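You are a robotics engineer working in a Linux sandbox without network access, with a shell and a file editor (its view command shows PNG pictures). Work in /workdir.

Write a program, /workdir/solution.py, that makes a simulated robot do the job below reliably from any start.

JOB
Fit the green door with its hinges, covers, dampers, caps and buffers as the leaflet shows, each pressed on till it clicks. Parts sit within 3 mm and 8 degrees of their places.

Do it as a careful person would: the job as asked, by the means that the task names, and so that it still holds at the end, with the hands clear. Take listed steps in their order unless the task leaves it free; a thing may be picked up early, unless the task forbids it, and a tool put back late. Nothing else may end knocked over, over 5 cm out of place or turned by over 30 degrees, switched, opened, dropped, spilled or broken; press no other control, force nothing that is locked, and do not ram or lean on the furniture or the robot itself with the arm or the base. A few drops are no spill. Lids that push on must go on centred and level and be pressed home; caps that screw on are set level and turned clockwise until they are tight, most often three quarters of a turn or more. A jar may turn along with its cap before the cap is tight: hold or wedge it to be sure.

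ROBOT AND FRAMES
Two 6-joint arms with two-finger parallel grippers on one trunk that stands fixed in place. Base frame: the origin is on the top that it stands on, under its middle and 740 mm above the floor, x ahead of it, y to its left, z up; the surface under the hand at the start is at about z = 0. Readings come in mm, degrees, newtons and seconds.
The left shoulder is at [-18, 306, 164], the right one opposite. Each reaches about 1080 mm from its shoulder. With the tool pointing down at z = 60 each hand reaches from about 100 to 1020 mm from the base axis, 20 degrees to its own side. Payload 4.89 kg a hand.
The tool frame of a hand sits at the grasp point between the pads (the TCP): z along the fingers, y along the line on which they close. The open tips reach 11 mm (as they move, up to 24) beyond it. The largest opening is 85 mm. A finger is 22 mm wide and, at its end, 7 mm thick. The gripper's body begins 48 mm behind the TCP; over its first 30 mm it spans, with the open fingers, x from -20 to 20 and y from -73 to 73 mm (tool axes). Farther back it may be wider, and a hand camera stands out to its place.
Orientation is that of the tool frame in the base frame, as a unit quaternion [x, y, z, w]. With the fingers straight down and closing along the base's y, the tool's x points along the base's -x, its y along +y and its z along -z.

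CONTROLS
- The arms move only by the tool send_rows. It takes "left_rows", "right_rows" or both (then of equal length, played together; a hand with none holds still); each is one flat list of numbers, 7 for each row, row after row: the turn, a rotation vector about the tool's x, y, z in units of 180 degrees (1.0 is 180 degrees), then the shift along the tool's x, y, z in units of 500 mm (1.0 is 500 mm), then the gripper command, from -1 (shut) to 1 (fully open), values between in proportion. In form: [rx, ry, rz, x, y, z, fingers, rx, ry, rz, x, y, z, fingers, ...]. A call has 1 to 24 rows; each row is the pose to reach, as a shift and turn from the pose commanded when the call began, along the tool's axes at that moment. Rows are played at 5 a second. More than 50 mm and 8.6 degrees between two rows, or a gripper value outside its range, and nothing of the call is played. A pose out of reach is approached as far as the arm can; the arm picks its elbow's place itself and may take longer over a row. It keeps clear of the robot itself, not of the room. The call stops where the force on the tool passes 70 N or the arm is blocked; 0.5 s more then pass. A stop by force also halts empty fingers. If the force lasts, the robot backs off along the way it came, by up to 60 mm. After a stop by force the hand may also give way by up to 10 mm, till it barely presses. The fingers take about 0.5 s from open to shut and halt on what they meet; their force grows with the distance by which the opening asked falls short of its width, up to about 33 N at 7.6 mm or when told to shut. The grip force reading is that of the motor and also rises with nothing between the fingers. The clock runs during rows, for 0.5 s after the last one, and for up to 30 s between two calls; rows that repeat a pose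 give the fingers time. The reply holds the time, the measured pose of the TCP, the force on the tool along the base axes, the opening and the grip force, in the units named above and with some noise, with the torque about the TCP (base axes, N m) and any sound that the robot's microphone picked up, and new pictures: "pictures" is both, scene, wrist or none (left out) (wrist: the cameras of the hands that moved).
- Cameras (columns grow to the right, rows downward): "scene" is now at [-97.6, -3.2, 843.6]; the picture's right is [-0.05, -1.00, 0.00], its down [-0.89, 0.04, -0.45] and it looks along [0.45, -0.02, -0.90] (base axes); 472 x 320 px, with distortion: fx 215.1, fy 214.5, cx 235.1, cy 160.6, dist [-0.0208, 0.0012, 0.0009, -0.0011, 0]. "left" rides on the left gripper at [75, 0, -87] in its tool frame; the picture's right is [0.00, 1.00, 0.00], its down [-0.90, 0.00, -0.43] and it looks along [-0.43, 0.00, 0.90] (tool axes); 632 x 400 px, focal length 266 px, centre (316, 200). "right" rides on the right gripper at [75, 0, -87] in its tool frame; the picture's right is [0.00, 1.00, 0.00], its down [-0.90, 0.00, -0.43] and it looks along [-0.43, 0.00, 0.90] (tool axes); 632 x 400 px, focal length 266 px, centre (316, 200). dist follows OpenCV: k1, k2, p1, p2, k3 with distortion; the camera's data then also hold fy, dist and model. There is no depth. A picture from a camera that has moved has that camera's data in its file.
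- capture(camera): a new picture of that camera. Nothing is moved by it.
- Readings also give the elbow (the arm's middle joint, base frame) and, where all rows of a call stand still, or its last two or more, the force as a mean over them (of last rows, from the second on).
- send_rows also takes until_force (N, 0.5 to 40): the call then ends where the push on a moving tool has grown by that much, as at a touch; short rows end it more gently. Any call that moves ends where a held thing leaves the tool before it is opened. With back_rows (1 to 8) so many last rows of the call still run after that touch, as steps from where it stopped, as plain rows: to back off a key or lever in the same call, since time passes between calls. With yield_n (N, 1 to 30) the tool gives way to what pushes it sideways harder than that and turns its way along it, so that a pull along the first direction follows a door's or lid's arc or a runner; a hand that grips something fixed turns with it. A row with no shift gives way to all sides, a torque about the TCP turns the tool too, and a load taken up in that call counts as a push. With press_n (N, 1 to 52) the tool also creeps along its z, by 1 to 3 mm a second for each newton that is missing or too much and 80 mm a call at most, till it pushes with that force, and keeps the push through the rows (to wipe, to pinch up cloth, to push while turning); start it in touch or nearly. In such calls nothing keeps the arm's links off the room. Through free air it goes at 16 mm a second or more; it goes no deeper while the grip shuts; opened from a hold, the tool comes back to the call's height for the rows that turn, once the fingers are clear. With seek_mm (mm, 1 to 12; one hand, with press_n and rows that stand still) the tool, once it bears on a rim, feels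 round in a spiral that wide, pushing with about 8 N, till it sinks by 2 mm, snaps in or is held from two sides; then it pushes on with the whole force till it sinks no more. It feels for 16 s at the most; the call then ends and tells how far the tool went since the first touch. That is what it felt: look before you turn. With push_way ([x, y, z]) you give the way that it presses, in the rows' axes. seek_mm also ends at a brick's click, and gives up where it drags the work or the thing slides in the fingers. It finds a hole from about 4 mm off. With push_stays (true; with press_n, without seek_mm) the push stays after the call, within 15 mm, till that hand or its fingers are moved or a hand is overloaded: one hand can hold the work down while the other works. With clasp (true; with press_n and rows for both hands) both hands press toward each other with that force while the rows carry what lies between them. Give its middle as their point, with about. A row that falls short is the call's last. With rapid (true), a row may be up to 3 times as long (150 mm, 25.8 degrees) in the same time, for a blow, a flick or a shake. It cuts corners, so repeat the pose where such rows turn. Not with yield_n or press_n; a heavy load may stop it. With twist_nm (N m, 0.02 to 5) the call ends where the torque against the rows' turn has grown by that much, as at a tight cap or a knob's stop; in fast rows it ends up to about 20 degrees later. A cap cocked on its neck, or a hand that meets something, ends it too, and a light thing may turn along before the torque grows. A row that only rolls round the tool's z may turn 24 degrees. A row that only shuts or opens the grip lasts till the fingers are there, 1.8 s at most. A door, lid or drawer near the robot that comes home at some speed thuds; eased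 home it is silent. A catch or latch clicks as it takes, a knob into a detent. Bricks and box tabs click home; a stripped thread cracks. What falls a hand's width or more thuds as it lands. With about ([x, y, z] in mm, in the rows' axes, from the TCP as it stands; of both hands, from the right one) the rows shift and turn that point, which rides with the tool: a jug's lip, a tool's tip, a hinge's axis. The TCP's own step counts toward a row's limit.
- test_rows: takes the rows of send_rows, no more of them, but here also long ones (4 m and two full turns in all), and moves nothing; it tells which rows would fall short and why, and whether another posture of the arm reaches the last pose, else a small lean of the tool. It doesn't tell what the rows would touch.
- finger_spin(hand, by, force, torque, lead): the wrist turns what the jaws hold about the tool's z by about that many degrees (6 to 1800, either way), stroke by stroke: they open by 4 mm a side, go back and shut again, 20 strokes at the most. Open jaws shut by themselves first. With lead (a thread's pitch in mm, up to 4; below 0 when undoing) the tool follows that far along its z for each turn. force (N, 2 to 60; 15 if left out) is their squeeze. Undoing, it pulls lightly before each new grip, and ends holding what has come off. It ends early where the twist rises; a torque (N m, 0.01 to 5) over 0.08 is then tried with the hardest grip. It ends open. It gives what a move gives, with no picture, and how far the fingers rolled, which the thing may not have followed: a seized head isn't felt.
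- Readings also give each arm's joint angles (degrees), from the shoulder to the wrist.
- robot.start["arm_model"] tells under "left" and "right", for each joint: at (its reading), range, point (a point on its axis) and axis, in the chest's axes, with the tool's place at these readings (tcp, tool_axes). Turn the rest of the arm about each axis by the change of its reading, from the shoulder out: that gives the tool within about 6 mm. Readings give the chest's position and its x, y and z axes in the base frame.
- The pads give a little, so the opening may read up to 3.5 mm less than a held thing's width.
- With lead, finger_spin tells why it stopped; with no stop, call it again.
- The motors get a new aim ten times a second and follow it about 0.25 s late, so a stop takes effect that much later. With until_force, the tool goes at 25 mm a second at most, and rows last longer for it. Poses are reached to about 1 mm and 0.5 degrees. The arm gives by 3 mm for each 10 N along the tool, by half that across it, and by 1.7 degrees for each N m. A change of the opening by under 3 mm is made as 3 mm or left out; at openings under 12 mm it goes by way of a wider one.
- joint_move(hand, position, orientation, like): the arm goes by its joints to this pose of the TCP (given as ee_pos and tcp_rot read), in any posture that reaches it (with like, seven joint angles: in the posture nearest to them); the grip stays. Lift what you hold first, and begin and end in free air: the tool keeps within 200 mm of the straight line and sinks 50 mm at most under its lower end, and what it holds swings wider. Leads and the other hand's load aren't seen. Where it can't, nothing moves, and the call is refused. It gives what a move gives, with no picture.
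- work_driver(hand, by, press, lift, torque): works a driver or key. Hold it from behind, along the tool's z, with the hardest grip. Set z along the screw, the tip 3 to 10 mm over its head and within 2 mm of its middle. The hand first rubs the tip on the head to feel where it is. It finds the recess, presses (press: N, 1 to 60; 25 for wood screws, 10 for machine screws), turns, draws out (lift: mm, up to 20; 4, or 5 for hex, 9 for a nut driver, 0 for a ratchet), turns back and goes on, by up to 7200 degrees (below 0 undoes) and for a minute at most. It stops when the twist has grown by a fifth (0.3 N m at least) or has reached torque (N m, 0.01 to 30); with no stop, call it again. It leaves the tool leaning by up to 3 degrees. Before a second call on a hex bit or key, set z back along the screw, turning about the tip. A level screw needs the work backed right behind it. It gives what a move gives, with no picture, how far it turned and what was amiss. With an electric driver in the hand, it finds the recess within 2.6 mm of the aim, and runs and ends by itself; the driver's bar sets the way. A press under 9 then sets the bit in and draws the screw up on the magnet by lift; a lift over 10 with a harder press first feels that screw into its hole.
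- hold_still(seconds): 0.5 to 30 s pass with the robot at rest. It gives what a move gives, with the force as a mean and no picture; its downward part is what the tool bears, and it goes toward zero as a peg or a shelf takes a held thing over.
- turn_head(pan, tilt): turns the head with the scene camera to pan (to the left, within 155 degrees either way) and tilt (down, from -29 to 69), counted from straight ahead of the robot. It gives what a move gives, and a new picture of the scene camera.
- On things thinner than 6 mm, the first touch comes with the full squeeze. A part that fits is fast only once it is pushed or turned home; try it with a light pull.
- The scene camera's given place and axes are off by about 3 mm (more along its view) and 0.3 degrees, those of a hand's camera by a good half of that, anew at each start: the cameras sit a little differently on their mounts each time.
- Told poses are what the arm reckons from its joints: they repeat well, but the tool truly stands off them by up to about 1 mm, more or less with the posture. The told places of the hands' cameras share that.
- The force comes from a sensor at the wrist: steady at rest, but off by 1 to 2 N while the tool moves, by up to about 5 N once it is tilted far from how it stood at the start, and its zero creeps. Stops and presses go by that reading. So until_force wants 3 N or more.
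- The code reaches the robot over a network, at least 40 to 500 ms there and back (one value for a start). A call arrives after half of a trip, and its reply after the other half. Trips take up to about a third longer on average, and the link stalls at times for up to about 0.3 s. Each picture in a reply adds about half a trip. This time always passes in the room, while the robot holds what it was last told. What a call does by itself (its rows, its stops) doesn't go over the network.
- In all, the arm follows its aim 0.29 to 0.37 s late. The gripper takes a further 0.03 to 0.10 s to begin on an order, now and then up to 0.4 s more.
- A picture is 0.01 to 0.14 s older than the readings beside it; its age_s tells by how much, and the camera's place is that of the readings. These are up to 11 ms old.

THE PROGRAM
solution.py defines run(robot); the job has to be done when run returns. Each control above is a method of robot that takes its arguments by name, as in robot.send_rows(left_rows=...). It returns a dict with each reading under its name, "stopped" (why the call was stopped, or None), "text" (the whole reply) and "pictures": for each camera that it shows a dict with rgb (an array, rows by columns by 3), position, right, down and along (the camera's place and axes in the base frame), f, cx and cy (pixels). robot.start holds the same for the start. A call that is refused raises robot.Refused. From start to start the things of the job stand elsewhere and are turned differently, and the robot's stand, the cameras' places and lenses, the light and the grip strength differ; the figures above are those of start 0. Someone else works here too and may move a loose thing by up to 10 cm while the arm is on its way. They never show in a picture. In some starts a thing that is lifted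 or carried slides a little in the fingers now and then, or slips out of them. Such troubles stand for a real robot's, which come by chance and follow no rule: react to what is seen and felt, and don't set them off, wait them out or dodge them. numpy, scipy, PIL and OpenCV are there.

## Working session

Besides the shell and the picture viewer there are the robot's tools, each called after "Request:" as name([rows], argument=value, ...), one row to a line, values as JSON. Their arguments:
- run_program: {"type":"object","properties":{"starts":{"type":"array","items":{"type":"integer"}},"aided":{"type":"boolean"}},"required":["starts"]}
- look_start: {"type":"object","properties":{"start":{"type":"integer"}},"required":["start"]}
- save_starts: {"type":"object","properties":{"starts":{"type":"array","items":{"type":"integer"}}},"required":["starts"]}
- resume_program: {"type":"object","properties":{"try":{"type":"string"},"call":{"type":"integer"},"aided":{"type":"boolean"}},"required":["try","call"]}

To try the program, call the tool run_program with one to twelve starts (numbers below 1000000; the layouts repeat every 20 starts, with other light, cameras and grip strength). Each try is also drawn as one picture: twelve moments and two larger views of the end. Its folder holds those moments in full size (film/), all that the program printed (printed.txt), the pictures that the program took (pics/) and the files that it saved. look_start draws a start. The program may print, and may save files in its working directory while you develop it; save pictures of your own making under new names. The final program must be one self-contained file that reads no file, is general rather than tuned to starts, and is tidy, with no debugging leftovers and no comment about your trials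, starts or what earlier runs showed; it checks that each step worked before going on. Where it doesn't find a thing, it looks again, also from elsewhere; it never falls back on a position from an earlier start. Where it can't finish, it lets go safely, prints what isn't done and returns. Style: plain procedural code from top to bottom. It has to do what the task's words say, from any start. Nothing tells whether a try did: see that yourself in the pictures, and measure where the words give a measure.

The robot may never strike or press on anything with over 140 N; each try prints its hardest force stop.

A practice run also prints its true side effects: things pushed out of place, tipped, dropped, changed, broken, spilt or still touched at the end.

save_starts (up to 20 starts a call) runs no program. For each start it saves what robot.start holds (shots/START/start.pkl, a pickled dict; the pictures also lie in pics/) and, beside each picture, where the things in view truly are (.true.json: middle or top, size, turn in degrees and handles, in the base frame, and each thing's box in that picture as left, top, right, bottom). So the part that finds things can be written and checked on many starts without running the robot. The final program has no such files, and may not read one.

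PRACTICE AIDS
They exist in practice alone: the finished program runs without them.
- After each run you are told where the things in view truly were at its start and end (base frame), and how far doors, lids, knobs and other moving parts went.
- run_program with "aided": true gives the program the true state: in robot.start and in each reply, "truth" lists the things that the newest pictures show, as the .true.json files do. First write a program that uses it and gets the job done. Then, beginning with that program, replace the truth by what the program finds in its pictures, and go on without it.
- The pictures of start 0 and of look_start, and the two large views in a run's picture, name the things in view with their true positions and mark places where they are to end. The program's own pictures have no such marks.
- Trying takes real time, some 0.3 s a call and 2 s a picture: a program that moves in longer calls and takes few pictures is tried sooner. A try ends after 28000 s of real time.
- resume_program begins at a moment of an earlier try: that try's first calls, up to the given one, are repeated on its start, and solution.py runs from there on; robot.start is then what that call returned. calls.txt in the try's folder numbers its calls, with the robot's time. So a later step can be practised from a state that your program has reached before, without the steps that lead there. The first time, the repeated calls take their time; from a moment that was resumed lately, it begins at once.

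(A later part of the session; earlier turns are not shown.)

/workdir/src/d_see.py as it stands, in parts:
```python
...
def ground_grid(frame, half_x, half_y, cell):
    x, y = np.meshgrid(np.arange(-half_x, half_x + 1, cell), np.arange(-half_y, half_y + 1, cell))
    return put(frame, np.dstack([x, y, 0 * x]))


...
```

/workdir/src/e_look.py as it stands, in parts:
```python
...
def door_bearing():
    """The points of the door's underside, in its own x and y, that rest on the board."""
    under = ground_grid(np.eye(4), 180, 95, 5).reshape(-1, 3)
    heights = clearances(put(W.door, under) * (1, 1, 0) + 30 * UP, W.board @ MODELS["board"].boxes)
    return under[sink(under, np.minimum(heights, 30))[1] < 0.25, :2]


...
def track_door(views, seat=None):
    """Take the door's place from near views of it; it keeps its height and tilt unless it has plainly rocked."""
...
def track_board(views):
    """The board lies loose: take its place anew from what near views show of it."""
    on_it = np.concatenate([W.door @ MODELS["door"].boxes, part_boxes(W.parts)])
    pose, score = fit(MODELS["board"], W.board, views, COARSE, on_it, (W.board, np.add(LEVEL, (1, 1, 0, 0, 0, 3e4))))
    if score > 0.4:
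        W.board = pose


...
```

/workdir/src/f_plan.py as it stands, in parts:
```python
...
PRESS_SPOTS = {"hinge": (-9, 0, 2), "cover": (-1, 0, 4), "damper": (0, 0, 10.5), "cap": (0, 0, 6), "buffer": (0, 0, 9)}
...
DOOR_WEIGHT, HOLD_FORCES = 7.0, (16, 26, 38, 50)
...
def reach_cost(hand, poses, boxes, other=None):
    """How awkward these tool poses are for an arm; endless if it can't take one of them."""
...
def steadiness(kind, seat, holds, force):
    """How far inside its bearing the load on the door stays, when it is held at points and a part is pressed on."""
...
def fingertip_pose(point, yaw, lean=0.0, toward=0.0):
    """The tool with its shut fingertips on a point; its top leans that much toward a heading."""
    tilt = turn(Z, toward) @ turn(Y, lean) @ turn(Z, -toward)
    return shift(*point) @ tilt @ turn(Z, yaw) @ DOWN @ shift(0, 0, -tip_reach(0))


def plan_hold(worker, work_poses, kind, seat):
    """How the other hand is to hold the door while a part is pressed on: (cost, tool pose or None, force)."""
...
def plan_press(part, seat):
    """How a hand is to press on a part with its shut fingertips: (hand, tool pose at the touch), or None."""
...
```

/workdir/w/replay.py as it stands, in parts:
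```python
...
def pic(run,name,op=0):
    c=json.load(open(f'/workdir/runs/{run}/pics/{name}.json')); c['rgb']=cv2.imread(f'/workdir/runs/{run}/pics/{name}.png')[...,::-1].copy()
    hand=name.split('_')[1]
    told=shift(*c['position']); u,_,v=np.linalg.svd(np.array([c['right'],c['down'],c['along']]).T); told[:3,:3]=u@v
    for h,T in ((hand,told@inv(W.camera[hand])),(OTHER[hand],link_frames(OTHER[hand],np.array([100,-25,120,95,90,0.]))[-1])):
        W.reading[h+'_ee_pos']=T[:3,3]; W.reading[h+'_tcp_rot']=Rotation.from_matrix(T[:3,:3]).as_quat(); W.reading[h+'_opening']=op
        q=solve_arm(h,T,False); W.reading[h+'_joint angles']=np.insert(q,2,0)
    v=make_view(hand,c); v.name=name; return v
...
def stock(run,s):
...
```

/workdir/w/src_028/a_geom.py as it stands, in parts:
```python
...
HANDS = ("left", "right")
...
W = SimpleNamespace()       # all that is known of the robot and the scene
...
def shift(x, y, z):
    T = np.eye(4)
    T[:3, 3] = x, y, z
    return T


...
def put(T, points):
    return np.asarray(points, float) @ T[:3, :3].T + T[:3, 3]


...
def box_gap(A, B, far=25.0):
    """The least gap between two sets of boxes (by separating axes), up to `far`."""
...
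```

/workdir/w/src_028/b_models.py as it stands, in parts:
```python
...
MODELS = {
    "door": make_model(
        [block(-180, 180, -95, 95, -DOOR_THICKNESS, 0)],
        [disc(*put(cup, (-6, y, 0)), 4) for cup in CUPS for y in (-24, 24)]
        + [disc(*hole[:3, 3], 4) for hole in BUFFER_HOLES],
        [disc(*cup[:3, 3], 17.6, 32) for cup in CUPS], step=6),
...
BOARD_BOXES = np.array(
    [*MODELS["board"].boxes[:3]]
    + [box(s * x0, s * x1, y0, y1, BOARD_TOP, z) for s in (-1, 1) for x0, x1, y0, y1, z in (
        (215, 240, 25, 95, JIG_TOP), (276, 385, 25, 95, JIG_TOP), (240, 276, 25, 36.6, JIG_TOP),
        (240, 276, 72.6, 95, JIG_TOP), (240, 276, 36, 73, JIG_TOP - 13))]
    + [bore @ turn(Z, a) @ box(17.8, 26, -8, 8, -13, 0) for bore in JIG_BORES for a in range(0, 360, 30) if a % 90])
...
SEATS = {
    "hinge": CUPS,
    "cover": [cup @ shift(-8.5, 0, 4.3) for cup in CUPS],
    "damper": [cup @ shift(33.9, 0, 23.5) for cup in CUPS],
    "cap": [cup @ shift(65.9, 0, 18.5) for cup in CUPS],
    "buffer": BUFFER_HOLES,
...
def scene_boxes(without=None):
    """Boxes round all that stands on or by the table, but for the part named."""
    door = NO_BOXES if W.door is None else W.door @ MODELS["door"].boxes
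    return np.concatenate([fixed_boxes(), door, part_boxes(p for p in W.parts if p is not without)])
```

```bash
cd /workdir; cat > /tmp/r.py <<'E'
exec(open('/workdir/w/replay.py').read())
views=stock('034_start254',254)
h=[p for p in W.parts if p.kind=='hinge'][0]
for seat in SEATS['hinge']:
    h.pose=W.door@seat
    print('seat',h.pose[:3,3],'free steadiness',steadiness('hinge',seat,np.zeros((1,2)),0))
    holds = ground_grid(np.eye(4), 160, 80, 20).reshape(-1, 3)
    m=np.array([steadiness('hinge', seat, holds[:, :2], f) for f in HOLD_FORCES]); print('best margins',m.max(1),(m>3).sum(1))
    t=time.time(); r=plan_press(h,seat); print('press',None if r is None else r[0],time.time()-t)
    spot=put(h.pose,PRESS_SPOTS['hinge'])
    for hand in HANDS:
        row=[]
        for yaw in range(0,360,45):
            pose=W.door@fingertip_pose(put(inv(W.door),spot),yaw,0,yaw+90); way=[pose,shift(0,0,25)@pose]
            rc=reach_cost(hand,way,scene_boxes(h))
            row.append((round(float(rc),1), round(float(plan_hold(hand,way,'hinge',seat)[0]),1) if rc<np.inf else None))
        print(hand,row)
print(door_bearing().min(0),door_bearing().max(0))
E
timeout 200 python3 /tmp/r.py; grep -n "def door_bearing" -A22 src/*.py; sed -n 1,110p runs/034_start254/calls.txt | cut -c1-170
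```

```text
door True
cal 0.7884674401182499
seat [290.35   0.98  34.42] free steadiness [44.71]
best margins [60.37 64.45 63.61 63.69] [143 125 119 117]
press left 0.03629469871520996
left [(0.0, 0.0), (inf, None), (0.0, 0.0), (0.0, 0.0), (0.0, 0.0), (0.0, 0.0), (0.0, 0.0), (0.0, 0.0)]
right [(0.0, 0.0), (0.0, 0.0), (0.0, 0.0), (inf, None), (0.0, 0.0), (0.0, 0.0), (0.0, 0.0), (0.0, 0.0)]
seat [277.15 230.61  34.94] free steadiness [23.12]
best margins [59.77 61.2  61.5  62.82] [139 124 119 117]
press left 0.037275075912475586
left [(1.3, 0.0), (1.3, 0.0), (1.3, 0.0), (1.3, 0.0), (1.3, 0.0), (1.3, 0.0), (1.3, 0.0), (1.3, 0.0)]
right [(0.0, 0.0), (0.0, 0.0), (0.0, 0.0), (3.3, 0.0), (0.0, 0.0), (0.0, 0.0), (0.0, 0.0), (0.0, 0.0)]
[-170.  -65.] [115.  95.]
src/e_look.py:95:def door_bearing():
src/e_look.py-96-    """The points of the door's underside, in its own x and y, that rest on the board."""
src/e_look.py-97-    under = ground_grid(np.eye(4), 180, 95, 5).reshape(-1, 3)
src/e_look.py-98-    heights = clearances(put(W.door, under) * (1, 1, 0) + 30 * UP, W.board @ MODELS["board"].boxes)
src/e_look.py-99-    return under[sink(under, np.minimum(heights, 30))[1] < 0.25, :2]
src/e_look.py-100-
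src/e_look.py-101-
src/e_look.py-102-def settled(part, pose):
src/e_look.py-103-    """The pose in which a part would come to rest, if it were let go at that one."""
src/e_look.py-104-    model = MODELS[part.kind]
src/e_look.py-105-    ground = np.concatenate([ground_boxes()[:2], blinds(part)])
src/e_look.py-106-    for _ in range(3):
src/e_look.py-107-        centre, points = put(pose, model.boxes[0][:3, 3]), put(pose, np.concatenate([model.at, model.points]))
src/e_look.py-108-        (x, y, rise), _ = sink(points - centre, clearances(points, boxes_near(ground, centre, 70)), 0.07)
src/e_look.py-109-        pose = shift(*centre + rise * UP) @ spin(np.degrees((y, -x, 0))) @ shift(*-centre) @ pose
src/e_look.py-110-    return pose
src/e_look.py-111-
src/e_look.py-112-
src/e_look.py-113-def set_door(pose):
src/e_look.py-114-    W.door = pose
src/e_look.py-115-    for part in W.parts:
src/e_look.py-116-        if part.seat is not None:
src/e_look.py-117-            part.pose = pose @ part.seat
1 2.1 s send_rows
2 2.5 s capture
3 5.5 s send_rows
4 5.9 s capture
5 8.3 s send_rows
6 8.7 s capture
7 11.2 s send_rows
8 11.7 s capture
9 14.4 s send_rows
10 14.8 s capture
11 16.7 s send_rows
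12 17.2 s capture
13 21.8 s send_rows
14 22.2 s capture
15 25.1 s send_rows
16 25.5 s capture
17 28.2 s send_rows
18 28.6 s capture
19 30.6 s send_rows
20 31.1 s capture
21 34.4 s send_rows
22 34.8 s capture
23 37.3 s send_rows
24 37.7 s capture
25 43.4 s send_rows
26 43.8 s capture
27 48.0 s send_rows
28 48.4 s capture
29 52.4 s send_rows
30 52.7 s capture
31 55.9 s send_rows
32 56.4 s capture
33 58.9 s send_rows
34 59.3 s capture
35 62.4 s send_rows
36 66.9 s send_rows
37 67.3 s capture
38 73.6 s send_rows
39 76.5 s send_rows
40 76.9 s capture
41 80.6 s send_rows
42 81.0 s capture
43 103.5 s send_rows
44 104.0 s capture
45 108.1 s send_rows
46 108.6 s capture
47 115.9 s send_rows
48 116.3 s capture
49 119.4 s send_rows
50 120.9 s send_rows
51 122.4 s send_rows
52 124.0 s send_rows
53 126.0 s send_rows
54 127.8 s send_rows
55 129.7 s send_rows
56 131.6 s send_rows
57 137.4 s send_rows
58 139.9 s send_rows
59 140.3 s capture
60 142.8 s send_rows
61 143.2 s capture
62 145.1 s send_rows
63 145.6 s capture
64 148.2 s send_rows
65 149.6 s send_rows
66 151.1 s send_rows
67 152.6 s send_rows
68 154.3 s send_rows
69 172.8 s send_rows
70 174.4 s send_rows
71 176.1 s send_rows
72 178.3 s send_rows
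73 178.8 s capture
74 180.5 s send_rows
75 180.9 s capture
76 184.6 s send_rows
77 185.0 s capture
78 187.1 s send_rows
79 187.5 s capture
80 191.1 s send_rows
81 191.4 s capture
82 193.5 s send_rows
83 194.1 s capture
84 197.6 s send_rows
85 198.0 s capture
86 203.3 s send_rows
87 207.3 s send_rows
88 207.7 s capture
89 211.2 s send_rows
90 211.5 s capture
91 214.7 s send_rows
92 215.1 s capture
93 218.2 s send_rows
94 219.7 s send_rows
95 221.1 s send_rows
96 222.6 s send_rows
97 225.1 s send_rows
98 227.0 s send_rows
99 228.8 s send_rows
100 230.5 s send_rows
101 232.8 s send_rows
102 233.2 s capture
103 239.8 s send_rows
104 244.1 s send_rows
105 246.1 s send_rows
106 247.6 s send_rows
107 249.0 s send_rows
108 250.5 s send_rows
109 252.7 s send_rows
110 255.0 s send_rows
```

```bash
cd /workdir; ls runs/034_start254/pics | grep png | sed -n 14,70p | tr '\n' ' '; cat > /tmp/m.py <<'E'
import glob,cv2,numpy as np,os
F=[f for f in sorted(glob.glob('/workdir/runs/034_start254/pics/*.png')) if 58<=int(os.path.basename(f)[:3])<=102][:12]
ims=[]
for f in F:
    im=cv2.resize(cv2.imread(f),(506,320)); cv2.putText(im,os.path.basename(f),(4,16),0,0.55,(0,255,255),1); ims.append(im)
ims+= [np.zeros_like(ims[0])]*(-len(ims)%3)
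cv2.imwrite('/tmp/o.png',np.vstack([np.hstack(ims[i:i+3]) for i in range(0,len(ims),3)]))
E
python3 /tmp/m.py; sed -n 150,204p src/g_act.py; grep -n "^def scene_boxes" -B12 -A14 src/*.py
```

```text
028_right.png 030_right.png 033_right.png 035_right.png 038_right.png 041_right.png 043_left.png 047_left.png 051_left.png 054_left.png 057_left.png 059_left.png 062_left.png 076_left.png 078_left.png 081_left.png 093_left.png 095_left.png 098_left.png 1003_right.png 100_left.png 1012_right.png 1014_right.png 1016_right.png 1026_right.png 102_left.png 1036_left.png 1038_left.png 1040_left.png 104_left.png 1052_left.png 107_left.png 110_right.png 113_right.png 115_right.png 126_right.png 138_right.png 140_right.png 150_right.png 166_right.png 168_right.png 170_right.png 174_right.png 186_right.png 196_right.png 198_right.png 200_right.png 211_right.png 222_left.png 224_left.png 227_left.png 237_left.png 247_left.png 249_left.png 252_left.png 262_left.png 272_left.png     go(hand, shift(*normal * 20) @ pose, 0)
    W.holder = hand
    if not 1 < come_down(hand, shift(*-normal * 12) @ pose, -normal, 17, 4) < 18:
        W.door_known = False
        raise Setback("the hand did not meet the door where it was")
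    way = [float(v) for v in -normal @ pose[:3, :3]]
    play(hand, [tool_pose(hand)] * 6, press_n=push, push_way=way, push_stays=True)


def leave_door():
    if W.holder is not None:
        hand, W.holder = W.holder, None
        back_off(hand, UP, 45)


def feel_in(hand, way):
    """Feel round on a rim, with a light push, for where the part goes in."""
    pose = tool_pose(hand)
    play(hand, [pose] * 3, press_n=9, seek_mm=3, push_way=[float(v) for v in way @ pose[:3, :3]])


def press(hand, part, zero, height):
    """Press toward the door in small steps till the part clicks, the force is ample or the door gives way.

    After a setback the door is allowed to rock. Tells whether the force was ample.
    """
    way, clicks, needed, slack = -W.door[:3, Z], W.clicks, CLICK_FORCE[part.kind], 7 * (part.setbacks > 0)
    for _ in range(20):
        pushing = (zero - force(hand)) @ way
        if W.clicks > clicks or pushing > (needed + 14 if height() < 5 + slack else 12) or height() < -4.5 - slack:
            break
        slide(hand, shift(*way * np.clip(0.25 * (needed - pushing), 1, 3)) @ tool_pose(hand), 1, rest=1)
    return (zero - force(hand)) @ way > needed + 8


def lies_on(kind, pose, seat):
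    """Whether a part lies near enough to its seat to be pressed home."""
    far = 3.5 if kind in ("hinge", "buffer") else 2.3
    return any(differs(kind, pose, W.door @ seat @ shift(0, 0, up)) < far for up in range(-1, 7))


def put_on(part, stop):
    """Set the part on its seat and, where the grip allows it, press it home. Tells whether it has clicked."""
    hand, seat, clicks = stop.hand, stop.seat, W.clicks

    def tool(up, along=0.0):
        return W.door @ seat @ shift(along, 0, up) @ inv(part.in_hand)

    def height():
        return (inv(W.door @ seat) @ tool_pose(hand) @ part.in_hand)[Z, 3]

    def look_again(views):
        check_hand(hand, views[-1])
        track_door(views, seat if len(views) > 1 else None)
        moved = differs(part.kind, W.door @ seat @ shift(0, 0, stop.lift), stop.pose)
src/b_models.py-170-    bores = (W.board @ np.array(JIG_BORES))[:, :3, 3]
src/b_models.py-171-    return next((bore for bore in bores if norm(pose[:3, 3] - bore + 6 * UP) < 12 and pose[Z, 3] < bore[Z]), None)
src/b_models.py-172-
src/b_models.py-173-
src/b_models.py-174-def fixed_boxes():
src/b_models.py-175-    return np.concatenate([W.board @ SURROUNDINGS, HEAD_POST, W.board @ BOARD_BOXES])
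src/b_models.py-176-
src/b_models.py-177-
src/b_models.py-178-def part_boxes(parts):
src/b_models.py-179-    return np.concatenate([NO_BOXES] + [p.pose @ MODELS[p.kind].boxes for p in parts if p.pose is not None])
src/b_models.py-180-
src/b_models.py-181-
src/b_models.py:182:def scene_boxes(without=None):
src/b_models.py-183-    """Boxes round all that stands on or by the table, but for the part named."""
src/b_models.py-184-    door = NO_BOXES if W.door is None else W.door @ MODELS["door"].boxes
src/b_models.py-185-    return np.concatenate([fixed_boxes(), door, part_boxes(p for p in W.parts if p is not without)])
```

View /tmp/o.png

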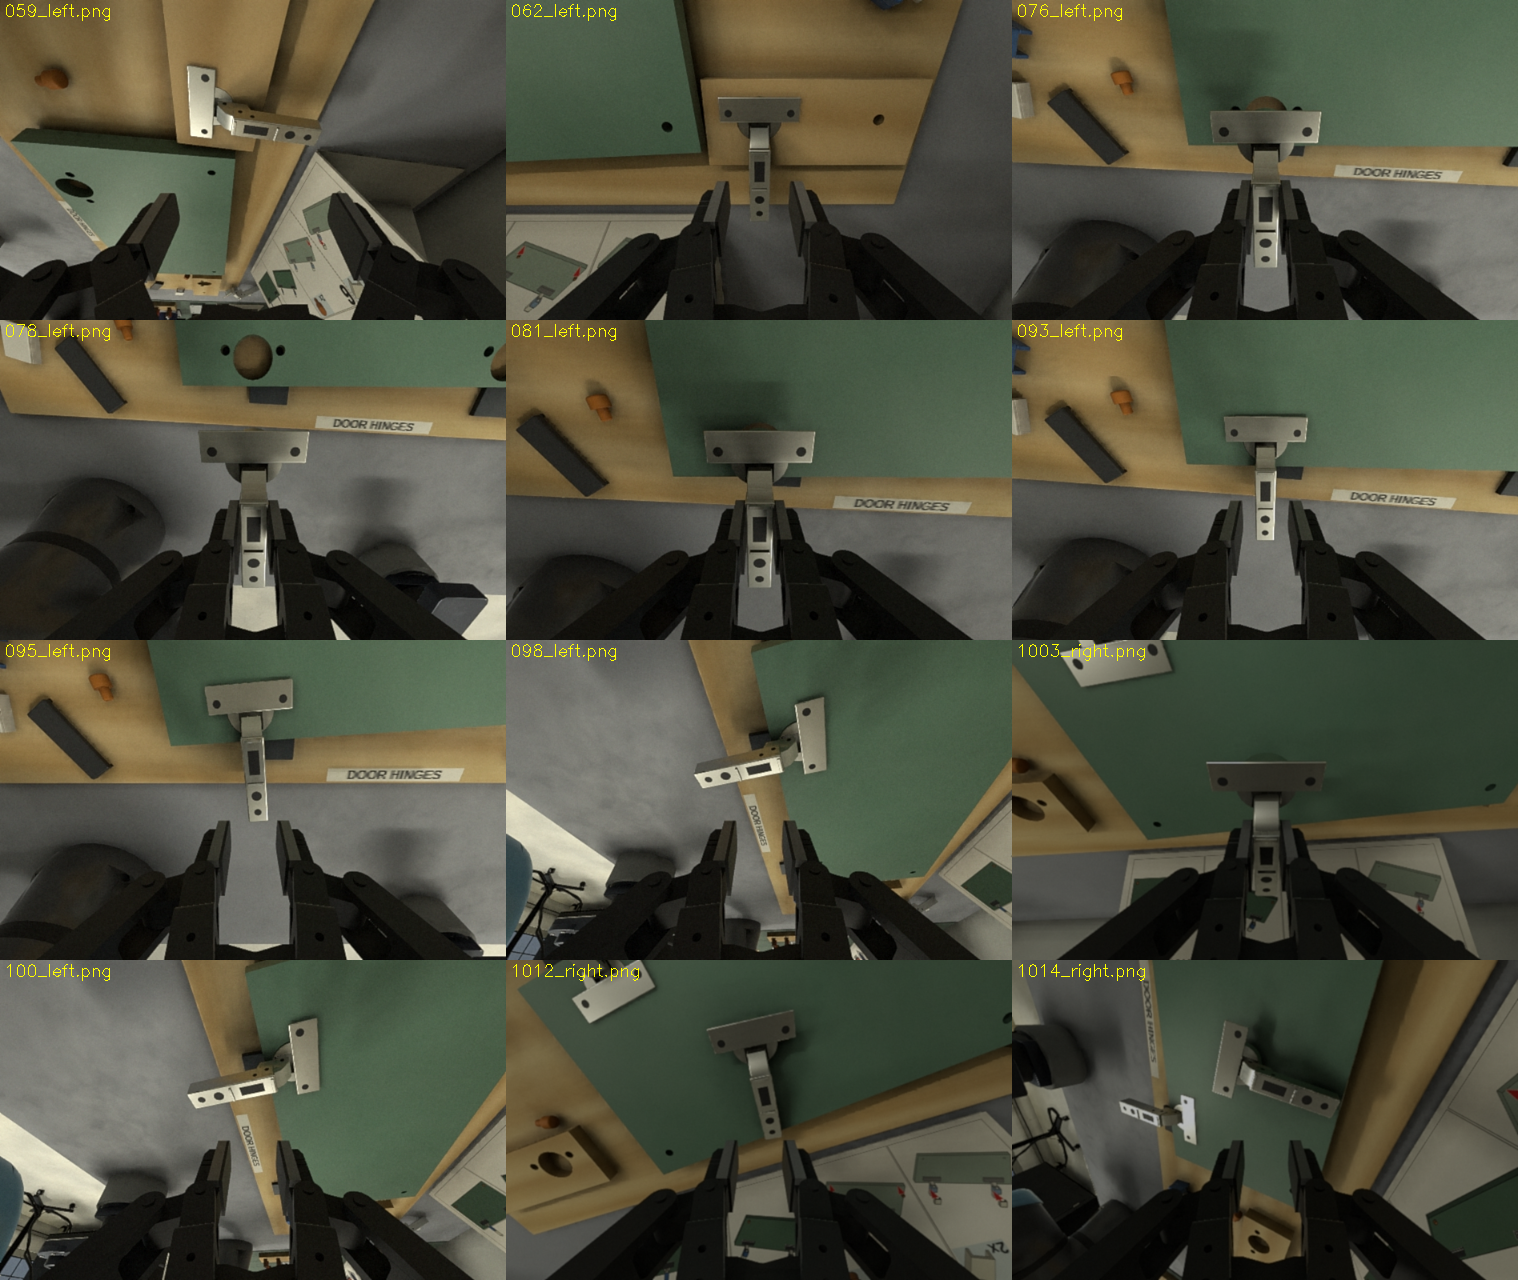

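```bash
cd /workdir; grep -n "^def track_door" -A26 src/e_look.py; grep -n "^def sink" -B16 -A16 src/*.py | cut -d- -f3- ; grep -n "^BOARD_BOXES" -B6 -A8 src/b_models.py; cat > /tmp/r.py <<'E'
exec(open('/workdir/w/replay.py').read())
run='034_start254'
views=stock(run,254)
h=[p for p in W.parts if p.kind=='hinge'][0]; seat=SEATS['hinge'][1]
def tell(tag):
    W.bearing=None; h.pose=W.door@seat; b=door_bearing()
    holds = ground_grid(np.eye(4), 160, 80, 20).reshape(-1, 3)
    m=max(steadiness('hinge', seat, holds[:, :2], f).max() for f in HOLD_FORCES)
    print(tag,W.door[:3,3],'yaw %.2f'%math.degrees(math.atan2(W.door[1,0],W.door[0,0])),'bearing',len(b),b.min(0),b.max(0),'free %.1f best held %.1f'%(steadiness('hinge',seat,np.zeros((1,2)),0)[0],m),'press',plan_press(h,seat) is not None)
tell('stock'); D=W.door.copy()
for ns in (['076_left'],['078_left','081_left'],['095_left','098_left'],['100_left','102_left'],['104_left','107_left']):
    try: track_door([pic(run,n,16) for n in ns])
    except Exception as e: print('ex',e)
    tell(str(ns))
for dy in (-1,0,0.5,1,2,3,4):
    W.door=D@shift(dy,0,0); tell(f'shift {dy}')
E
timeout 250 python3 /tmp/r.py
```

```text
177:def track_door(views, seat=None):
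178-    """Take the door's place from near views of it; it keeps its height and tilt unless it has plainly rocked."""
179-    whole, loose = assembly(), part_boxes(p for p in W.parts if p.seat is None)
180-    pose, score = fit(whole, W.door, views, (12, 9) + COARSE, loose, (W.door, LEVEL))
181-    rocked = pose
182-    for _ in range(3):
183-        rocked, better = fit(whole, rocked, views, (9,) + COARSE, loose, (rocked, (0, 0, 3, 30, 30, 0)))
184-    if better > score + (0.03 if len(views) > 1 else 0.1) and angle(rocked[:3, Z], pose[:3, Z]) > 0.5:
185-        pose, score = rocked, better
186-    if seat is not None:
187-        keep = np.add(LEVEL, (1, 1, 0, 0, 0, 300))
188-        pose, near = fit(assembly(seat[:3, 3], 75), pose, views, FINE, loose, (pose, keep))
189-        score = min(score, near + 0.1)
190-    if score < 0.4:
191-        W.door_known = False
192-        raise Setback("the door is not where it was")
193-    set_door(pose)
194-    return score
195-
196-
197-def track_board(views):
198-    """The board lies loose: take its place anew from what near views show of it."""
199-    on_it = np.concatenate([W.door @ MODELS["door"].boxes, part_boxes(W.parts)])
200-    pose, score = fit(MODELS["board"], W.board, views, COARSE, on_it, (W.board, np.add(LEVEL, (1, 1, 0, 0, 0, 3e4))))
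201-    if score > 0.4:
202-        W.board = pose
203-


def survey(spots, distance=320):
    """Look down at these places, given in the board's axes."""
    views = []
    for x, y in spots:
        target = put(W.board, (x, y, JIG_TOP))
        with contextlib.suppress(NoView):
            views.append(look_at(lookers(target)[0], target, distance, leans=((5, 0), (-14, 0), (20, 0))))
    return views


SURVEY = [(side * x, y) for side in (-1, 1)
          for x, y in ((20, 0), (210, 100), (400, 100), (400, -110), (210, -110), (300, 0))]


src/e_look.py:85:def sink(points, heights, tilt=None):
    """How a thing settles on what is at these heights under its points, given from its centre of weight.

    Gives its tilt toward x and y and its rise, and the heights that are left.
    """
    plane = points * (1, 1, 0) + UP
    move = linprog((0, 0, 1), -plane, heights, bounds=[(tilt and -tilt, tilt)] * 2 + [(None, None)]).x
    return move, heights + plane @ move


def door_bearing():
    """The points of the door's underside, in its own x and y, that rest on the board."""
    under = ground_grid(np.eye(4), 180, 95, 5).reshape(-1, 3)
    heights = clearances(put(W.door, under) * (1, 1, 0) + 30 * UP, W.board @ MODELS["board"].boxes)
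    return under[sink(under, np.minimum(heights, 30))[1] < 0.25, :2]


126-])
127-HEAD_POST = np.array([box(-50, 50, -50, 50, 0, 70), box(-110, 80, -30, 30, 65, 110),
128-                      shift(-2, 0, 100) @ turn(Y, -9) @ box(-26, 26, -26, 26, 0, 700),
129-                      box(-220, -40, -90, 90, 740, 950)])
130-
131-# The board with the wide bores of its jigs left open.
132:BOARD_BOXES = np.array(
133-    [*MODELS["board"].boxes[:3]]
134-    + [box(s * x0, s * x1, y0, y1, BOARD_TOP, z) for s in (-1, 1) for x0, x1, y0, y1, z in (
135-        (215, 240, 25, 95, JIG_TOP), (276, 385, 25, 95, JIG_TOP), (240, 276, 25, 36.6, JIG_TOP),
136-        (240, 276, 72.6, 95, JIG_TOP), (240, 276, 36, 73, JIG_TOP - 13))]
137-    + [bore @ turn(Z, a) @ box(17.8, 26, -8, 8, -13, 0) for bore in JIG_BORES for a in range(0, 360, 30) if a % 90])
138-
139-# Where each kind of part belongs on the door.
140-SEATS = {
door True
cal 0.7884674401182499
stock [356.13 119.96  34.47] yaw 93.29 bearing 506 [-170.  -65.] [115.  95.] free 23.1 best held 62.8 press True
['076_left'] [355.94 119.96  34.47] yaw 93.25 bearing 505 [-165.  -65.] [115.  95.] free 23.1 best held 63.4 press True
['078_left', '081_left'] [356.01 120.19  33.29] yaw 93.21 bearing 505 [-170.  -65.] [115.  95.] free 23.1 best held 63.4 press True
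['095_left', '098_left'] [360.31 121.83  33.24] yaw 93.91 bearing 490 [-170.  -60.] [115.  95.] free 22.2 best held 62.8 press True
['100_left', '102_left'] [360.27 121.71  33.24] yaw 93.89 bearing 490 [-170.  -60.] [115.  95.] free 22.5 best held 62.8 press True
['104_left', '107_left'] [360.26 121.62  33.24] yaw 93.88 bearing 488 [-170.  -60.] [115.  95.] free 22.5 best held 62.8 press True
shift -1 [356.19 118.96  34.47] yaw 93.29 bearing 505 [-165.  -65.] [115.  95.] free 23.1 best held 63.1 press True
shift 0 [356.13 119.96  34.47] yaw 93.29 bearing 506 [-170.  -65.] [115.  95.] free 23.1 best held 62.8 press True
shift 0.5 [356.1  120.45  34.47] yaw 93.29 bearing 506 [-170.  -65.] [115.  95.] free 23.1 best held 62.8 press True
shift 1 [356.07 120.95  34.47] yaw 93.29 bearing 505 [-170.  -65.] [115.  95.] free 22.6 best held 62.8 press True
shift 2 [356.02 121.95  34.48] yaw 93.29 bearing 506 [-170.  -65.] [115.  95.] free 21.6 best held 62.8 press True
shift 3 [355.96 122.95  34.48] yaw 93.29 bearing 505 [-170.  -65.] [110.  95.] free 18.1 best held 62.8 press True
shift 4 [355.9  123.95  34.48] yaw 93.29 bearing 58 [-170.  -95.] [180.  95.] free -76.0 best held 27.7 press True
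```

```bash
cd /workdir; cat > /tmp/r.py <<'E'
exec(open('/workdir/w/replay.py').read())
run='034_start254'
views=stock(run,254)
h=[p for p in W.parts if p.kind=='hinge'][0]; seat=SEATS['hinge'][1]
def tell(tag):
    W.bearing=None; h.pose=W.door@seat; b=door_bearing()
    holds = ground_grid(np.eye(4), 160, 80, 20).reshape(-1, 3)
    M=np.array([steadiness('hinge', seat, holds[:, :2], f) for f in HOLD_FORCES])
    t=time.time(); r=plan_press(h,seat)
    print(tag,W.door[:3,3],'bearing',len(b),b.min(0),b.max(0),'free %.1f right %.1f best held %.1f n %d'%(steadiness('hinge',seat,np.zeros((1,2)),0)[0],steadiness('hinge',SEATS['hinge'][0],np.zeros((1,2)),0)[0],M.max(),(M.max(0)>3).sum()),'press',r is not None,'%.1fs'%(time.time()-t))
for ns in (['076_left'],['078_left','081_left'],['095_left','098_left']):
    track_door([pic(run,n,16) for n in ns])
D=W.door.copy(); print('board',W.board[:3,3],math.degrees(math.atan2(W.board[1,0],W.board[0,0])))
print('gap door-jig',box_gap(W.door@MODELS['door'].boxes,(W.board@BOARD_BOXES)[3:]))
for dy in (0,1,2,3,4,6):
    W.door=D@shift(dy,0,0); tell(f'shift {dy}')
E
timeout 250 python3 /tmp/r.py; grep -n "track_board\|track_door(" src/*.py; sed -n 60,84p src/e_look.py;  grep -n "^def inspect" -A22 src/e_look.py; python3 - <<'E'
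import json,glob
for f in glob.glob('/workdir/shots/14/pics/*scene*.true.json'):
    for o in json.load(open(f))['things']:
        if 'door' in o['name'] or 'board' in o['name']: print(o)
E
awk 'NR>=84 && NR<=112' runs/034_start254/calls.txt
```

```text
door True
cal 0.7884674401182499
src/e_look.py:177:def track_door(views, seat=None):
src/e_look.py:197:def track_board(views):
src/e_look.py:266:    track_board(views)
src/g_act.py:203:        track_door(views, seat if len(views) > 1 else None)
src/z_run.py:106:        track_door(views)
src/z_run.py:143:            track_door(views)
def glance(hand, pose):
    """A picture from higher up and aside, with the hand turned as it is at that pose."""
    extra, boxes = hand_balls(opening(hand), W.load[hand]), scene_boxes()
    for x, y, up in (-60, 0, 70), (-35, 0, 60), (0, 45, 50), (0, -45, 50), (0, 0, 60):
        q = solve_arm(hand, shift(0, 0, up) @ pose @ shift(x, y, 0))
        if q is not None and arm_gap(hand, q, extra, boxes, standing_balls(OTHER[hand])) > 12:
            travel(hand, q)
            break
    return take_view(hand)


def survey(spots, distance=320):
    """Look down at these places, given in the board's axes."""
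    views = []
    for x, y in spots:
        target = put(W.board, (x, y, JIG_TOP))
        with contextlib.suppress(NoView):
            views.append(look_at(lookers(target)[0], target, distance, leans=((5, 0), (-14, 0), (20, 0))))
    return views


SURVEY = [(side * x, y) for side in (-1, 1)
          for x, y in ((20, 0), (210, 100), (400, 100), (400, -110), (210, -110), (300, 0))]


283:def inspect(part):
284-    """Look closely at a loose part and take its pose from that; tells the views."""
285-    views = []
286-    with contextlib.suppress(NoView):
287-        views = near_views(part)
288-    return identify(part, views)
289-
290-
291-def check_hand(hand, *views):
292-    """See how the part sits between the fingers now; the first view is the hand's own.
293-
294-    One camera can't tell a shift along its line of sight, so a part that has plainly moved is taken to have slid down.
295-    """
296-    check_grip(hand)
297-    part, tool = W.load[hand], views[0].tool
298-    model, alone = MODELS[part.kind], [SimpleNamespace(**{**vars(view), "boxes": view.bare}) for view in views]
299-    guess = tool @ part.in_hand
300-    middle = put(guess, model.middle)
301-    x, _, z = (middle - camera_pose(views[0])[:3, 3]) @ tool[:3, :3]
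302-    sight = shift(*middle - tool[:3, 3]) @ tool @ turn(Y, math.degrees(math.atan2(x, z)))
303-
304-    def fit_from(move, reaches, firm):
305-        start = sight @ move @ inv(sight) @ guess
{'name': 'green cupboard door', 'centre': [357.0, 119.0, 25.0], 'size': [360.0, 190.0, 19.0], 'yaw': 93.0, 'tilt': 0, 'foot_top_z': [15.0, 34.0], 'box': [178, 153, 255, 188]}
{'name': 'door buffer', 'centre': [374.0, -147.0, 16.0], 'size': [14.0, 14.0, 18.0], 'yaw': -1.0, 'tilt': 93, 'foot_top_z': [8.0, 24.0]}
{'name': 'hinge parts board', 'centre': [364.0, 92.0, 13.0], 'size': [800.0, 300.0, 25.0], 'yaw': -90.0, 'tilt': 0, 'foot_top_z': [0.0, 25.0], 'box': [137, 143, 306, 204]}
84 197.6 s send_rows
85 198.0 s capture
86 203.3 s send_rows
87 207.3 s send_rows
88 207.7 s capture
89 211.2 s send_rows
90 211.5 s capture
91 214.7 s send_rows
92 215.1 s capture
93 218.2 s send_rows
94 219.7 s send_rows
95 221.1 s send_rows
96 222.6 s send_rows
97 225.1 s send_rows
98 227.0 s send_rows
99 228.8 s send_rows
100 230.5 s send_rows
101 232.8 s send_rows
102 233.2 s capture
103 239.8 s send_rows
104 244.1 s send_rows
105 246.1 s send_rows
106 247.6 s send_rows
107 249.0 s send_rows
108 250.5 s send_rows
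109 252.7 s send_rows
110 255.0 s send_rows
111 256.5 s send_rows
112 256.8 s capture
Traceback (most recent call last):
  File "/tmp/r.py", line 12, in <module>
    track_door([pic(run,n,16) for n in ns])
    ~~~~~~~~~~^^^^^^^^^^^^^^^^^^^^^^^^^^^^^
  File "/workdir/src/e_look.py", line 192, in track_door
    raise Setback("the door is not where it was")
Setback: the door is not where it was
```

```bash
cd /workdir; sed -i 's/^    track_door(\[pic(run,n,16) for n in ns\])/    h.pose=W.door@seat; track_door([pic(run,n,16) for n in ns])/' /tmp/r.py; timeout 280 python3 /tmp/r.py; sed -n 256,282p src/e_look.py
```

```text
door True
cal 0.7884674401182499
board [363.11  92.78   0.  ] -89.67037005138685
gap door-jig 0.2792452568824437
shift 0 [360.31 121.83  33.24] bearing 490 [-170.  -60.] [115.  95.] free 22.2 right 44.7 best held 62.8 n 133 press True 0.0s
shift 1 [360.24 122.83  33.24] bearing 56 [-170.  -95.] [180.  95.] free -78.8 right 8.1 best held 26.1 n 25 press True 0.1s
shift 2 [360.17 123.83  33.25] bearing 59 [-170.  -95.] [180.  95.] free -70.2 right 10.9 best held 30.6 n 33 press True 0.1s
shift 3 [360.1  124.83  33.25] bearing 59 [-175.  -95.] [180.  95.] free -61.2 right 13.8 best held 33.0 n 46 press True 0.1s
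shift 4 [360.03 125.82  33.26] bearing 64 [-175.  -95.] [180.  95.] free -51.8 right 16.8 best held 35.5 n 62 press True 0.1s
shift 6 [359.9  127.82  33.26] bearing 68 [-175.  -95.] [180.  95.] free -52.3 right 15.4 best held 35.2 n 61 press True 0.1s

def neighbours(part):
    """The loose parts that lie near one, the nearest first."""
    loose = [p for p in W.parts if p is not part and p.pose is not None and p.seat is None]
    gaps = [box_gap(part_boxes([part]), part_boxes([p]), 40) for p in loose]
    return [loose[k] for k in np.argsort(gaps) if gaps[k] < 35]


def identify(part, views):
    """Take the poses of a loose part and its neighbours from near views; if they don't show the part, it is lost."""
    track_board(views)
    for neighbour in neighbours(part):
        pose, value = recognise(neighbour, views)
        if value > 0.45:
            neighbour.pose = pose
    pose, value = recognise(part, views)
    in_doubt = part.lying is None and part.setbacks % 5 == 4
    if value < (0.53 if in_doubt else 0.38):
        part.pose, part.near = None, middle_of(part)
        part.misses.append(part.near)
        raise Setback(f"a {part.kind} is not where it was thought to be")
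    part.pose = pose
    if value > 0.53 or part.lying is not None:
        part.misses = []
    return views
```

```bash
cd /workdir; cat > /tmp/r.py <<'E'
exec(open('/workdir/w/replay.py').read())
run='034_start254'
views=stock(run,254)
h=[p for p in W.parts if p.kind=='hinge'][0]; seat=SEATS['hinge'][1]
def tell(tag):
    W.bearing=None; h.pose=W.door@seat; b=door_bearing()
    holds = ground_grid(np.eye(4), 160, 80, 20).reshape(-1, 3)
    M=np.array([steadiness('hinge', seat, holds[:, :2], f) for f in HOLD_FORCES])
    r=plan_press(h,seat)
    print(tag,W.door[:3,3],'gap %.2f'%box_gap(W.door@MODELS['door'].boxes,(W.board@BOARD_BOXES)[3:]),'bearing',len(b),b.min(0),b.max(0),'free %.1f right %.1f best held %.1f n %d'%(steadiness('hinge',seat,np.zeros((1,2)),0)[0],steadiness('hinge',SEATS['hinge'][0],np.zeros((1,2)),0)[0],M.max(),(M.max(0)>3).sum()),'press',r is not None)
for ns in (['059_left','062_left'],):
    track_board([pic(run,n,60) for n in ns])
for ns in (['076_left'],['078_left','081_left'],['095_left','098_left'],['100_left','102_left'],['104_left','107_left']):
    h.pose=W.door@seat; V=[pic(run,n,28) for n in ns]
    if ns[0]>'09': track_board(V)
    track_door(V); tell(str(ns)); print('   board',W.board[:3,3],math.degrees(math.atan2(W.board[1,0],W.board[0,0])))
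D=W.door.copy()
for dy in (-1,-0.5,0.2,0.4,0.6,0.8,1.5):
    W.door=D@shift(dy,0,0); tell(f'shift {dy}')
E
timeout 280 python3 /tmp/r.py
```

```text
door True
cal 0.7884674401182499
['076_left'] [355.94 119.96  34.47] gap 2.27 bearing 506 [-170.  -65.] [115.  95.] free 22.7 right 44.7 best held 63.3 n 141 press True
   board [363.02  91.93   0.  ] -89.68888135979144
['078_left', '081_left'] [356.01 120.19  33.29] gap 2.07 bearing 506 [-170.  -65.] [115.  95.] free 22.4 right 44.7 best held 63.0 n 141 press True
   board [363.02  91.93   0.  ] -89.68888135979144
['095_left', '098_left'] [360.32 121.84  33.24] gap -0.46 bearing 21 [-165.  -95.] [180.  95.] free -79.8 right 10.4 best held -3.3 n 0 press False
   board [363.19  92.07  -0.  ] -89.68840535436861
['100_left', '102_left'] [360.27 121.7   33.24] gap -0.22 bearing 21 [-165.  -95.] [180.  95.] free -83.4 right 7.0 best held -4.6 n 0 press False
   board [363.16  92.15  -0.  ] -89.6887529093419
['104_left', '107_left'] [360.27 121.63  33.24] gap 0.00 bearing 490 [-170.  -60.] [115.  95.] free 21.9 right 44.7 best held 62.8 n 133 press True
   board [363.28  92.27  -0.  ] -89.68588350187845
shift -1 [360.33 120.63  33.23] gap 1.00 bearing 488 [-170.  -60.] [115.  95.] free 22.8 right 44.7 best held 62.8 n 133 press True
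shift -0.5 [360.3  121.13  33.24] gap 0.50 bearing 488 [-170.  -60.] [115.  95.] free 22.5 right 44.7 best held 62.8 n 133 press True
shift 0.2 [360.25 121.83  33.24] gap -0.20 bearing 21 [-165.  -95.] [180.  95.] free -83.4 right 7.0 best held -4.6 n 0 press False
shift 0.4 [360.24 122.03  33.24] gap -0.40 bearing 21 [-165.  -95.] [180.  95.] free -79.8 right 10.4 best held -3.3 n 0 press False
shift 0.6 [360.22 122.23  33.24] gap -0.60 bearing 55 [-170.  -95.] [180.  95.] free -81.6 right 7.2 best held 24.6 n 22 press True
shift 0.8 [360.21 122.43  33.24] gap -0.80 bearing 56 [-170.  -95.] [180.  95.] free -78.8 right 8.1 best held 26.1 n 25 press True
shift 1.5 [360.16 123.13  33.25] gap -1.50 bearing 60 [-170.  -95.] [180.  95.] free -73.1 right 10.0 best held 29.2 n 33 press True
```

```bash
cd /workdir; for d in runs/031_* runs/032_* runs/033_* runs/034_*; do python3 - "$d" <<'E'
import sys,os,glob,time
d=sys.argv[1]; F=glob.glob(d+'/pics/*.png'); t=[os.path.getmtime(f) for f in F]
c=open(d+'/calls.txt').read().strip().split('\n')[-1]
f=lambda x: time.strftime('%H:%M:%S',time.gmtime(x))
print(d,len(F),f(os.path.getmtime(d+'/solution.py')),f(min(t)),f(max(t)),f(os.path.getmtime(d+'/printed.txt')),c)
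E
done; ls -l --time-style=full-iso w/solution_0* | tail -4; grep -n "^def clearances" -A12 src/*.py; grep -n "door_bearing\|DOOR_THICK\|JIG_TOP *=" src/*.py; grep -n '"door"' src/b_models.py; cat build.sh
```

```text
runs/031_start178 115 05:59:29 00:00:00 00:00:00 06:34:26 596 1056.7 s send_rows
runs/031_start200 119 05:59:55 00:00:00 00:00:00 06:32:48 550 1056.0 s send_rows
runs/031_start201 115 05:59:53 00:00:00 00:00:00 06:36:22 567 1144.6 s send_rows
runs/031_start202 121 05:59:53 00:00:00 00:00:00 06:35:21 584 1118.2 s send_rows
runs/031_start203 116 05:59:06 00:00:00 00:00:00 06:32:25 569 1027.7 s send_rows
runs/031_start204 118 05:59:28 00:00:00 00:00:00 06:34:02 583 1069.3 s send_rows
runs/031_start205 129 05:59:31 00:00:00 00:00:00 06:34:57 638 1119.1 s send_rows
runs/031_start206 122 05:59:06 00:00:00 00:00:00 06:33:20 586 1087.4 s send_rows
runs/031_start207 118 05:59:08 00:00:00 00:00:00 06:34:36 552 1141.8 s send_rows
runs/031_start208 124 05:59:09 00:00:00 00:00:00 06:37:11 581 1295.7 s send_rows
runs/031_start209 115 05:59:50 00:00:00 00:00:00 06:30:03 522 903.8 s send_rows
runs/031_start210 117 05:59:29 00:00:00 00:00:00 06:36:54 587 1161.5 s send_rows
runs/032_start211 118 06:40:42 00:00:00 00:00:00 07:14:39 614 1147.7 s send_rows
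runs/032_start212 115 06:40:43 00:00:00 00:00:00 07:07:53 521 1003.1 s send_rows
runs/032_start213 115 06:40:41 00:00:00 00:00:00 07:10:10 507 989.8 s send_rows
runs/032_start214 113 06:40:44 00:00:00 00:00:00 07:13:42 512 1167.3 s send_rows
runs/032_start215 106 06:41:08 00:00:00 00:00:00 07:08:27 512 929.7 s send_rows
runs/032_start216 125 06:41:08 00:00:00 00:00:00 07:22:01 702 1329.8 s send_rows
runs/032_start217 236 06:41:10 00:00:00 00:00:00 07:41:21 837 1889.8 s send_rows
runs/032_start218 118 06:40:21 00:00:00 00:00:00 07:12:13 592 1002.9 s send_rows
runs/032_start219 119 06:40:21 00:00:00 00:00:00 07:09:20 536 960.5 s send_rows
runs/032_start224 108 06:40:22 00:00:00 00:00:00 07:11:01 543 960.8 s send_rows
runs/032_start225 114 06:41:06 00:00:00 00:00:00 07:11:41 569 1013.4 s send_rows
runs/032_start238 134 06:40:20 00:00:00 00:00:00 07:17:58 673 1175.7 s send_rows
runs/033_start237 119 08:09:48 00:00:00 00:00:00 08:44:45 629 1110.4 s send_rows
runs/033_start240 111 08:08:52 00:00:00 00:00:00 08:40:09 527 1038.2 s send_rows
runs/033_start241 123 08:08:52 00:00:00 00:00:00 08:49:10 610 1202.6 s send_rows
runs/033_start242 117 08:08:53 00:00:00 00:00:00 08:45:11 572 1162.5 s send_rows
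runs/033_start243 108 08:08:51 00:00:00 00:00:00 08:37:58 518 916.7 s send_rows
runs/033_start246 115 08:09:18 00:00:00 00:00:00 08:42:26 555 1146.2 s send_rows
runs/033_start247 107 08:09:19 00:00:00 00:00:00 08:36:47 491 858.9 s send_rows
runs/033_start248 133 08:09:53 00:00:00 00:00:00 08:42:44 601 1101.6 s send_rows
runs/033_start249 113 08:09:47 00:00:00 00:00:00 08:37:10 500 881.2 s send_rows
runs/033_start250 125 08:09:20 00:00:00 00:00:00 08:44:19 622 1168.6 s send_rows
runs/033_start251 130 08:09:22 00:00:00 00:00:00 08:48:07 651 1291.9 s send_rows
runs/033_start252 116 08:09:50 00:00:00 00:00:00 08:38:03 538 912.8 s send_rows
runs/034_start244 114 08:52:38 00:00:00 00:00:00 09:32:58 588 1230.7 s send_rows
runs/034_start245 124 08:53:14 00:00:00 00:00:00 09:27:39 594 1030.9 s send_rows
runs/034_start253 107 08:53:11 00:00:00 00:00:00 09:23:56 507 899.2 s send_rows
runs/034_start254 200 08:52:38 00:00:00 00:00:00 09:59:52 994 2464.6 s send_rows
runs/034_start256 169 08:53:14 00:00:00 00:00:00 09:44:30 788 1657.9 s send_rows
runs/034_start258 112 08:52:38 00:00:00 00:00:00 09:32:29 541 1178.0 s send_rows
runs/034_start259 109 08:53:14 00:00:00 00:00:00 09:24:36 522 950.8 s send_rows
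-rw-r--r-- 1 agent agent 121410 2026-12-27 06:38:35.278587897 +0000 w/solution_031.py
-rw-r--r-- 1 agent agent 121603 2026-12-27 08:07:39.453356795 +0000 w/solution_033.py
src/a_geom.py:140:def clearances(points, boxes):
src/a_geom.py-141-    """How high each point is over the boxes below it; it may seem to be sunk into one a little."""
src/a_geom.py-142-    enter, leave = crossings(points, -UP[None], boxes)
src/a_geom.py-143-    return np.where((enter < leave) & (enter > -4), enter, 99).min(0)
src/a_geom.py-144-
src/a_geom.py-145-
src/a_geom.py-146-def behind_boxes(points, eye, boxes):
src/a_geom.py-147-    """Which of the points are hidden from the eye by one of the boxes."""
src/a_geom.py-148-    if not len(boxes) or not len(points):
src/a_geom.py-149-        return np.zeros(len(points), bool)
src/a_geom.py-150-    middle = points.mean(0)
src/a_geom.py-151-    line = eye + np.linspace(0, 1, 12)[:, None] * (middle - eye)
src/a_geom.py-152-    slack = norm(points - middle, axis=1).max() + norm(middle - eye) / 20
src/b_models.py:78:DOOR_THICKNESS, BOARD_TOP, STRIP_TOP, JIG_TOP = 19.0, 9.0, 15.0, 25.0
src/b_models.py:87:        [block(-180, 180, -95, 95, -DOOR_THICKNESS, 0)],
src/d_see.py:136:                                 STRIP_TOP + DOOR_THICKNESS, (360, 190), range(0, 180, 2))
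src/e_look.py:95:def door_bearing():
src/f_plan.py:377:        points = door_bearing()
86:    "door": make_model(
149:def assembly(middle=MODELS["door"].middle, radius=np.inf):
151:    pieces = [(MODELS["door"], np.eye(4))] + [(MODELS[p.kind], p.seat) for p in W.parts if p.seat is not None]
184:    door = NO_BOXES if W.door is None else W.door @ MODELS["door"].boxes
#!/bin/bash
# build.sh            -> clean solution.py ; build.sh dev [experiment.py] -> with hooks
cd /workdir
python3 - "$@" <<'P'
import glob,sys
parts=[open(f).read().strip('\n') for f in sorted(glob.glob('src/[a-z]_*.py'))]
if len(sys.argv)>1:
    parts+= [open(f).read().strip('\n') for f in ['w/hooks.py']+sys.argv[2:]]
open('solution.py','w').write('\n\n\n'.join(parts)+'\n')
P
python3 -c "import ast;ast.parse(open('solution.py').read())" && wc -l solution.py
```

```bash
cd /workdir; python3 - <<'E'
import cv2,numpy as np
ims=[]
for s in (245,253,256,258,259):
    im=cv2.imread(f'runs/034_start{s}/film.png')[600:].copy(); cv2.putText(im,str(s),(2,20),0,0.7,(0,255,255),2); ims.append(im)
cv2.imwrite('/tmp/o.png',np.vstack(ims[:3])); cv2.imwrite('/tmp/o2.png',np.vstack(ims[3:]))
E
cmp solution.py w/solution_033.py && cmp solution.py runs/034_start259/solution.py && echo unchanged
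```

```text
unchanged
```

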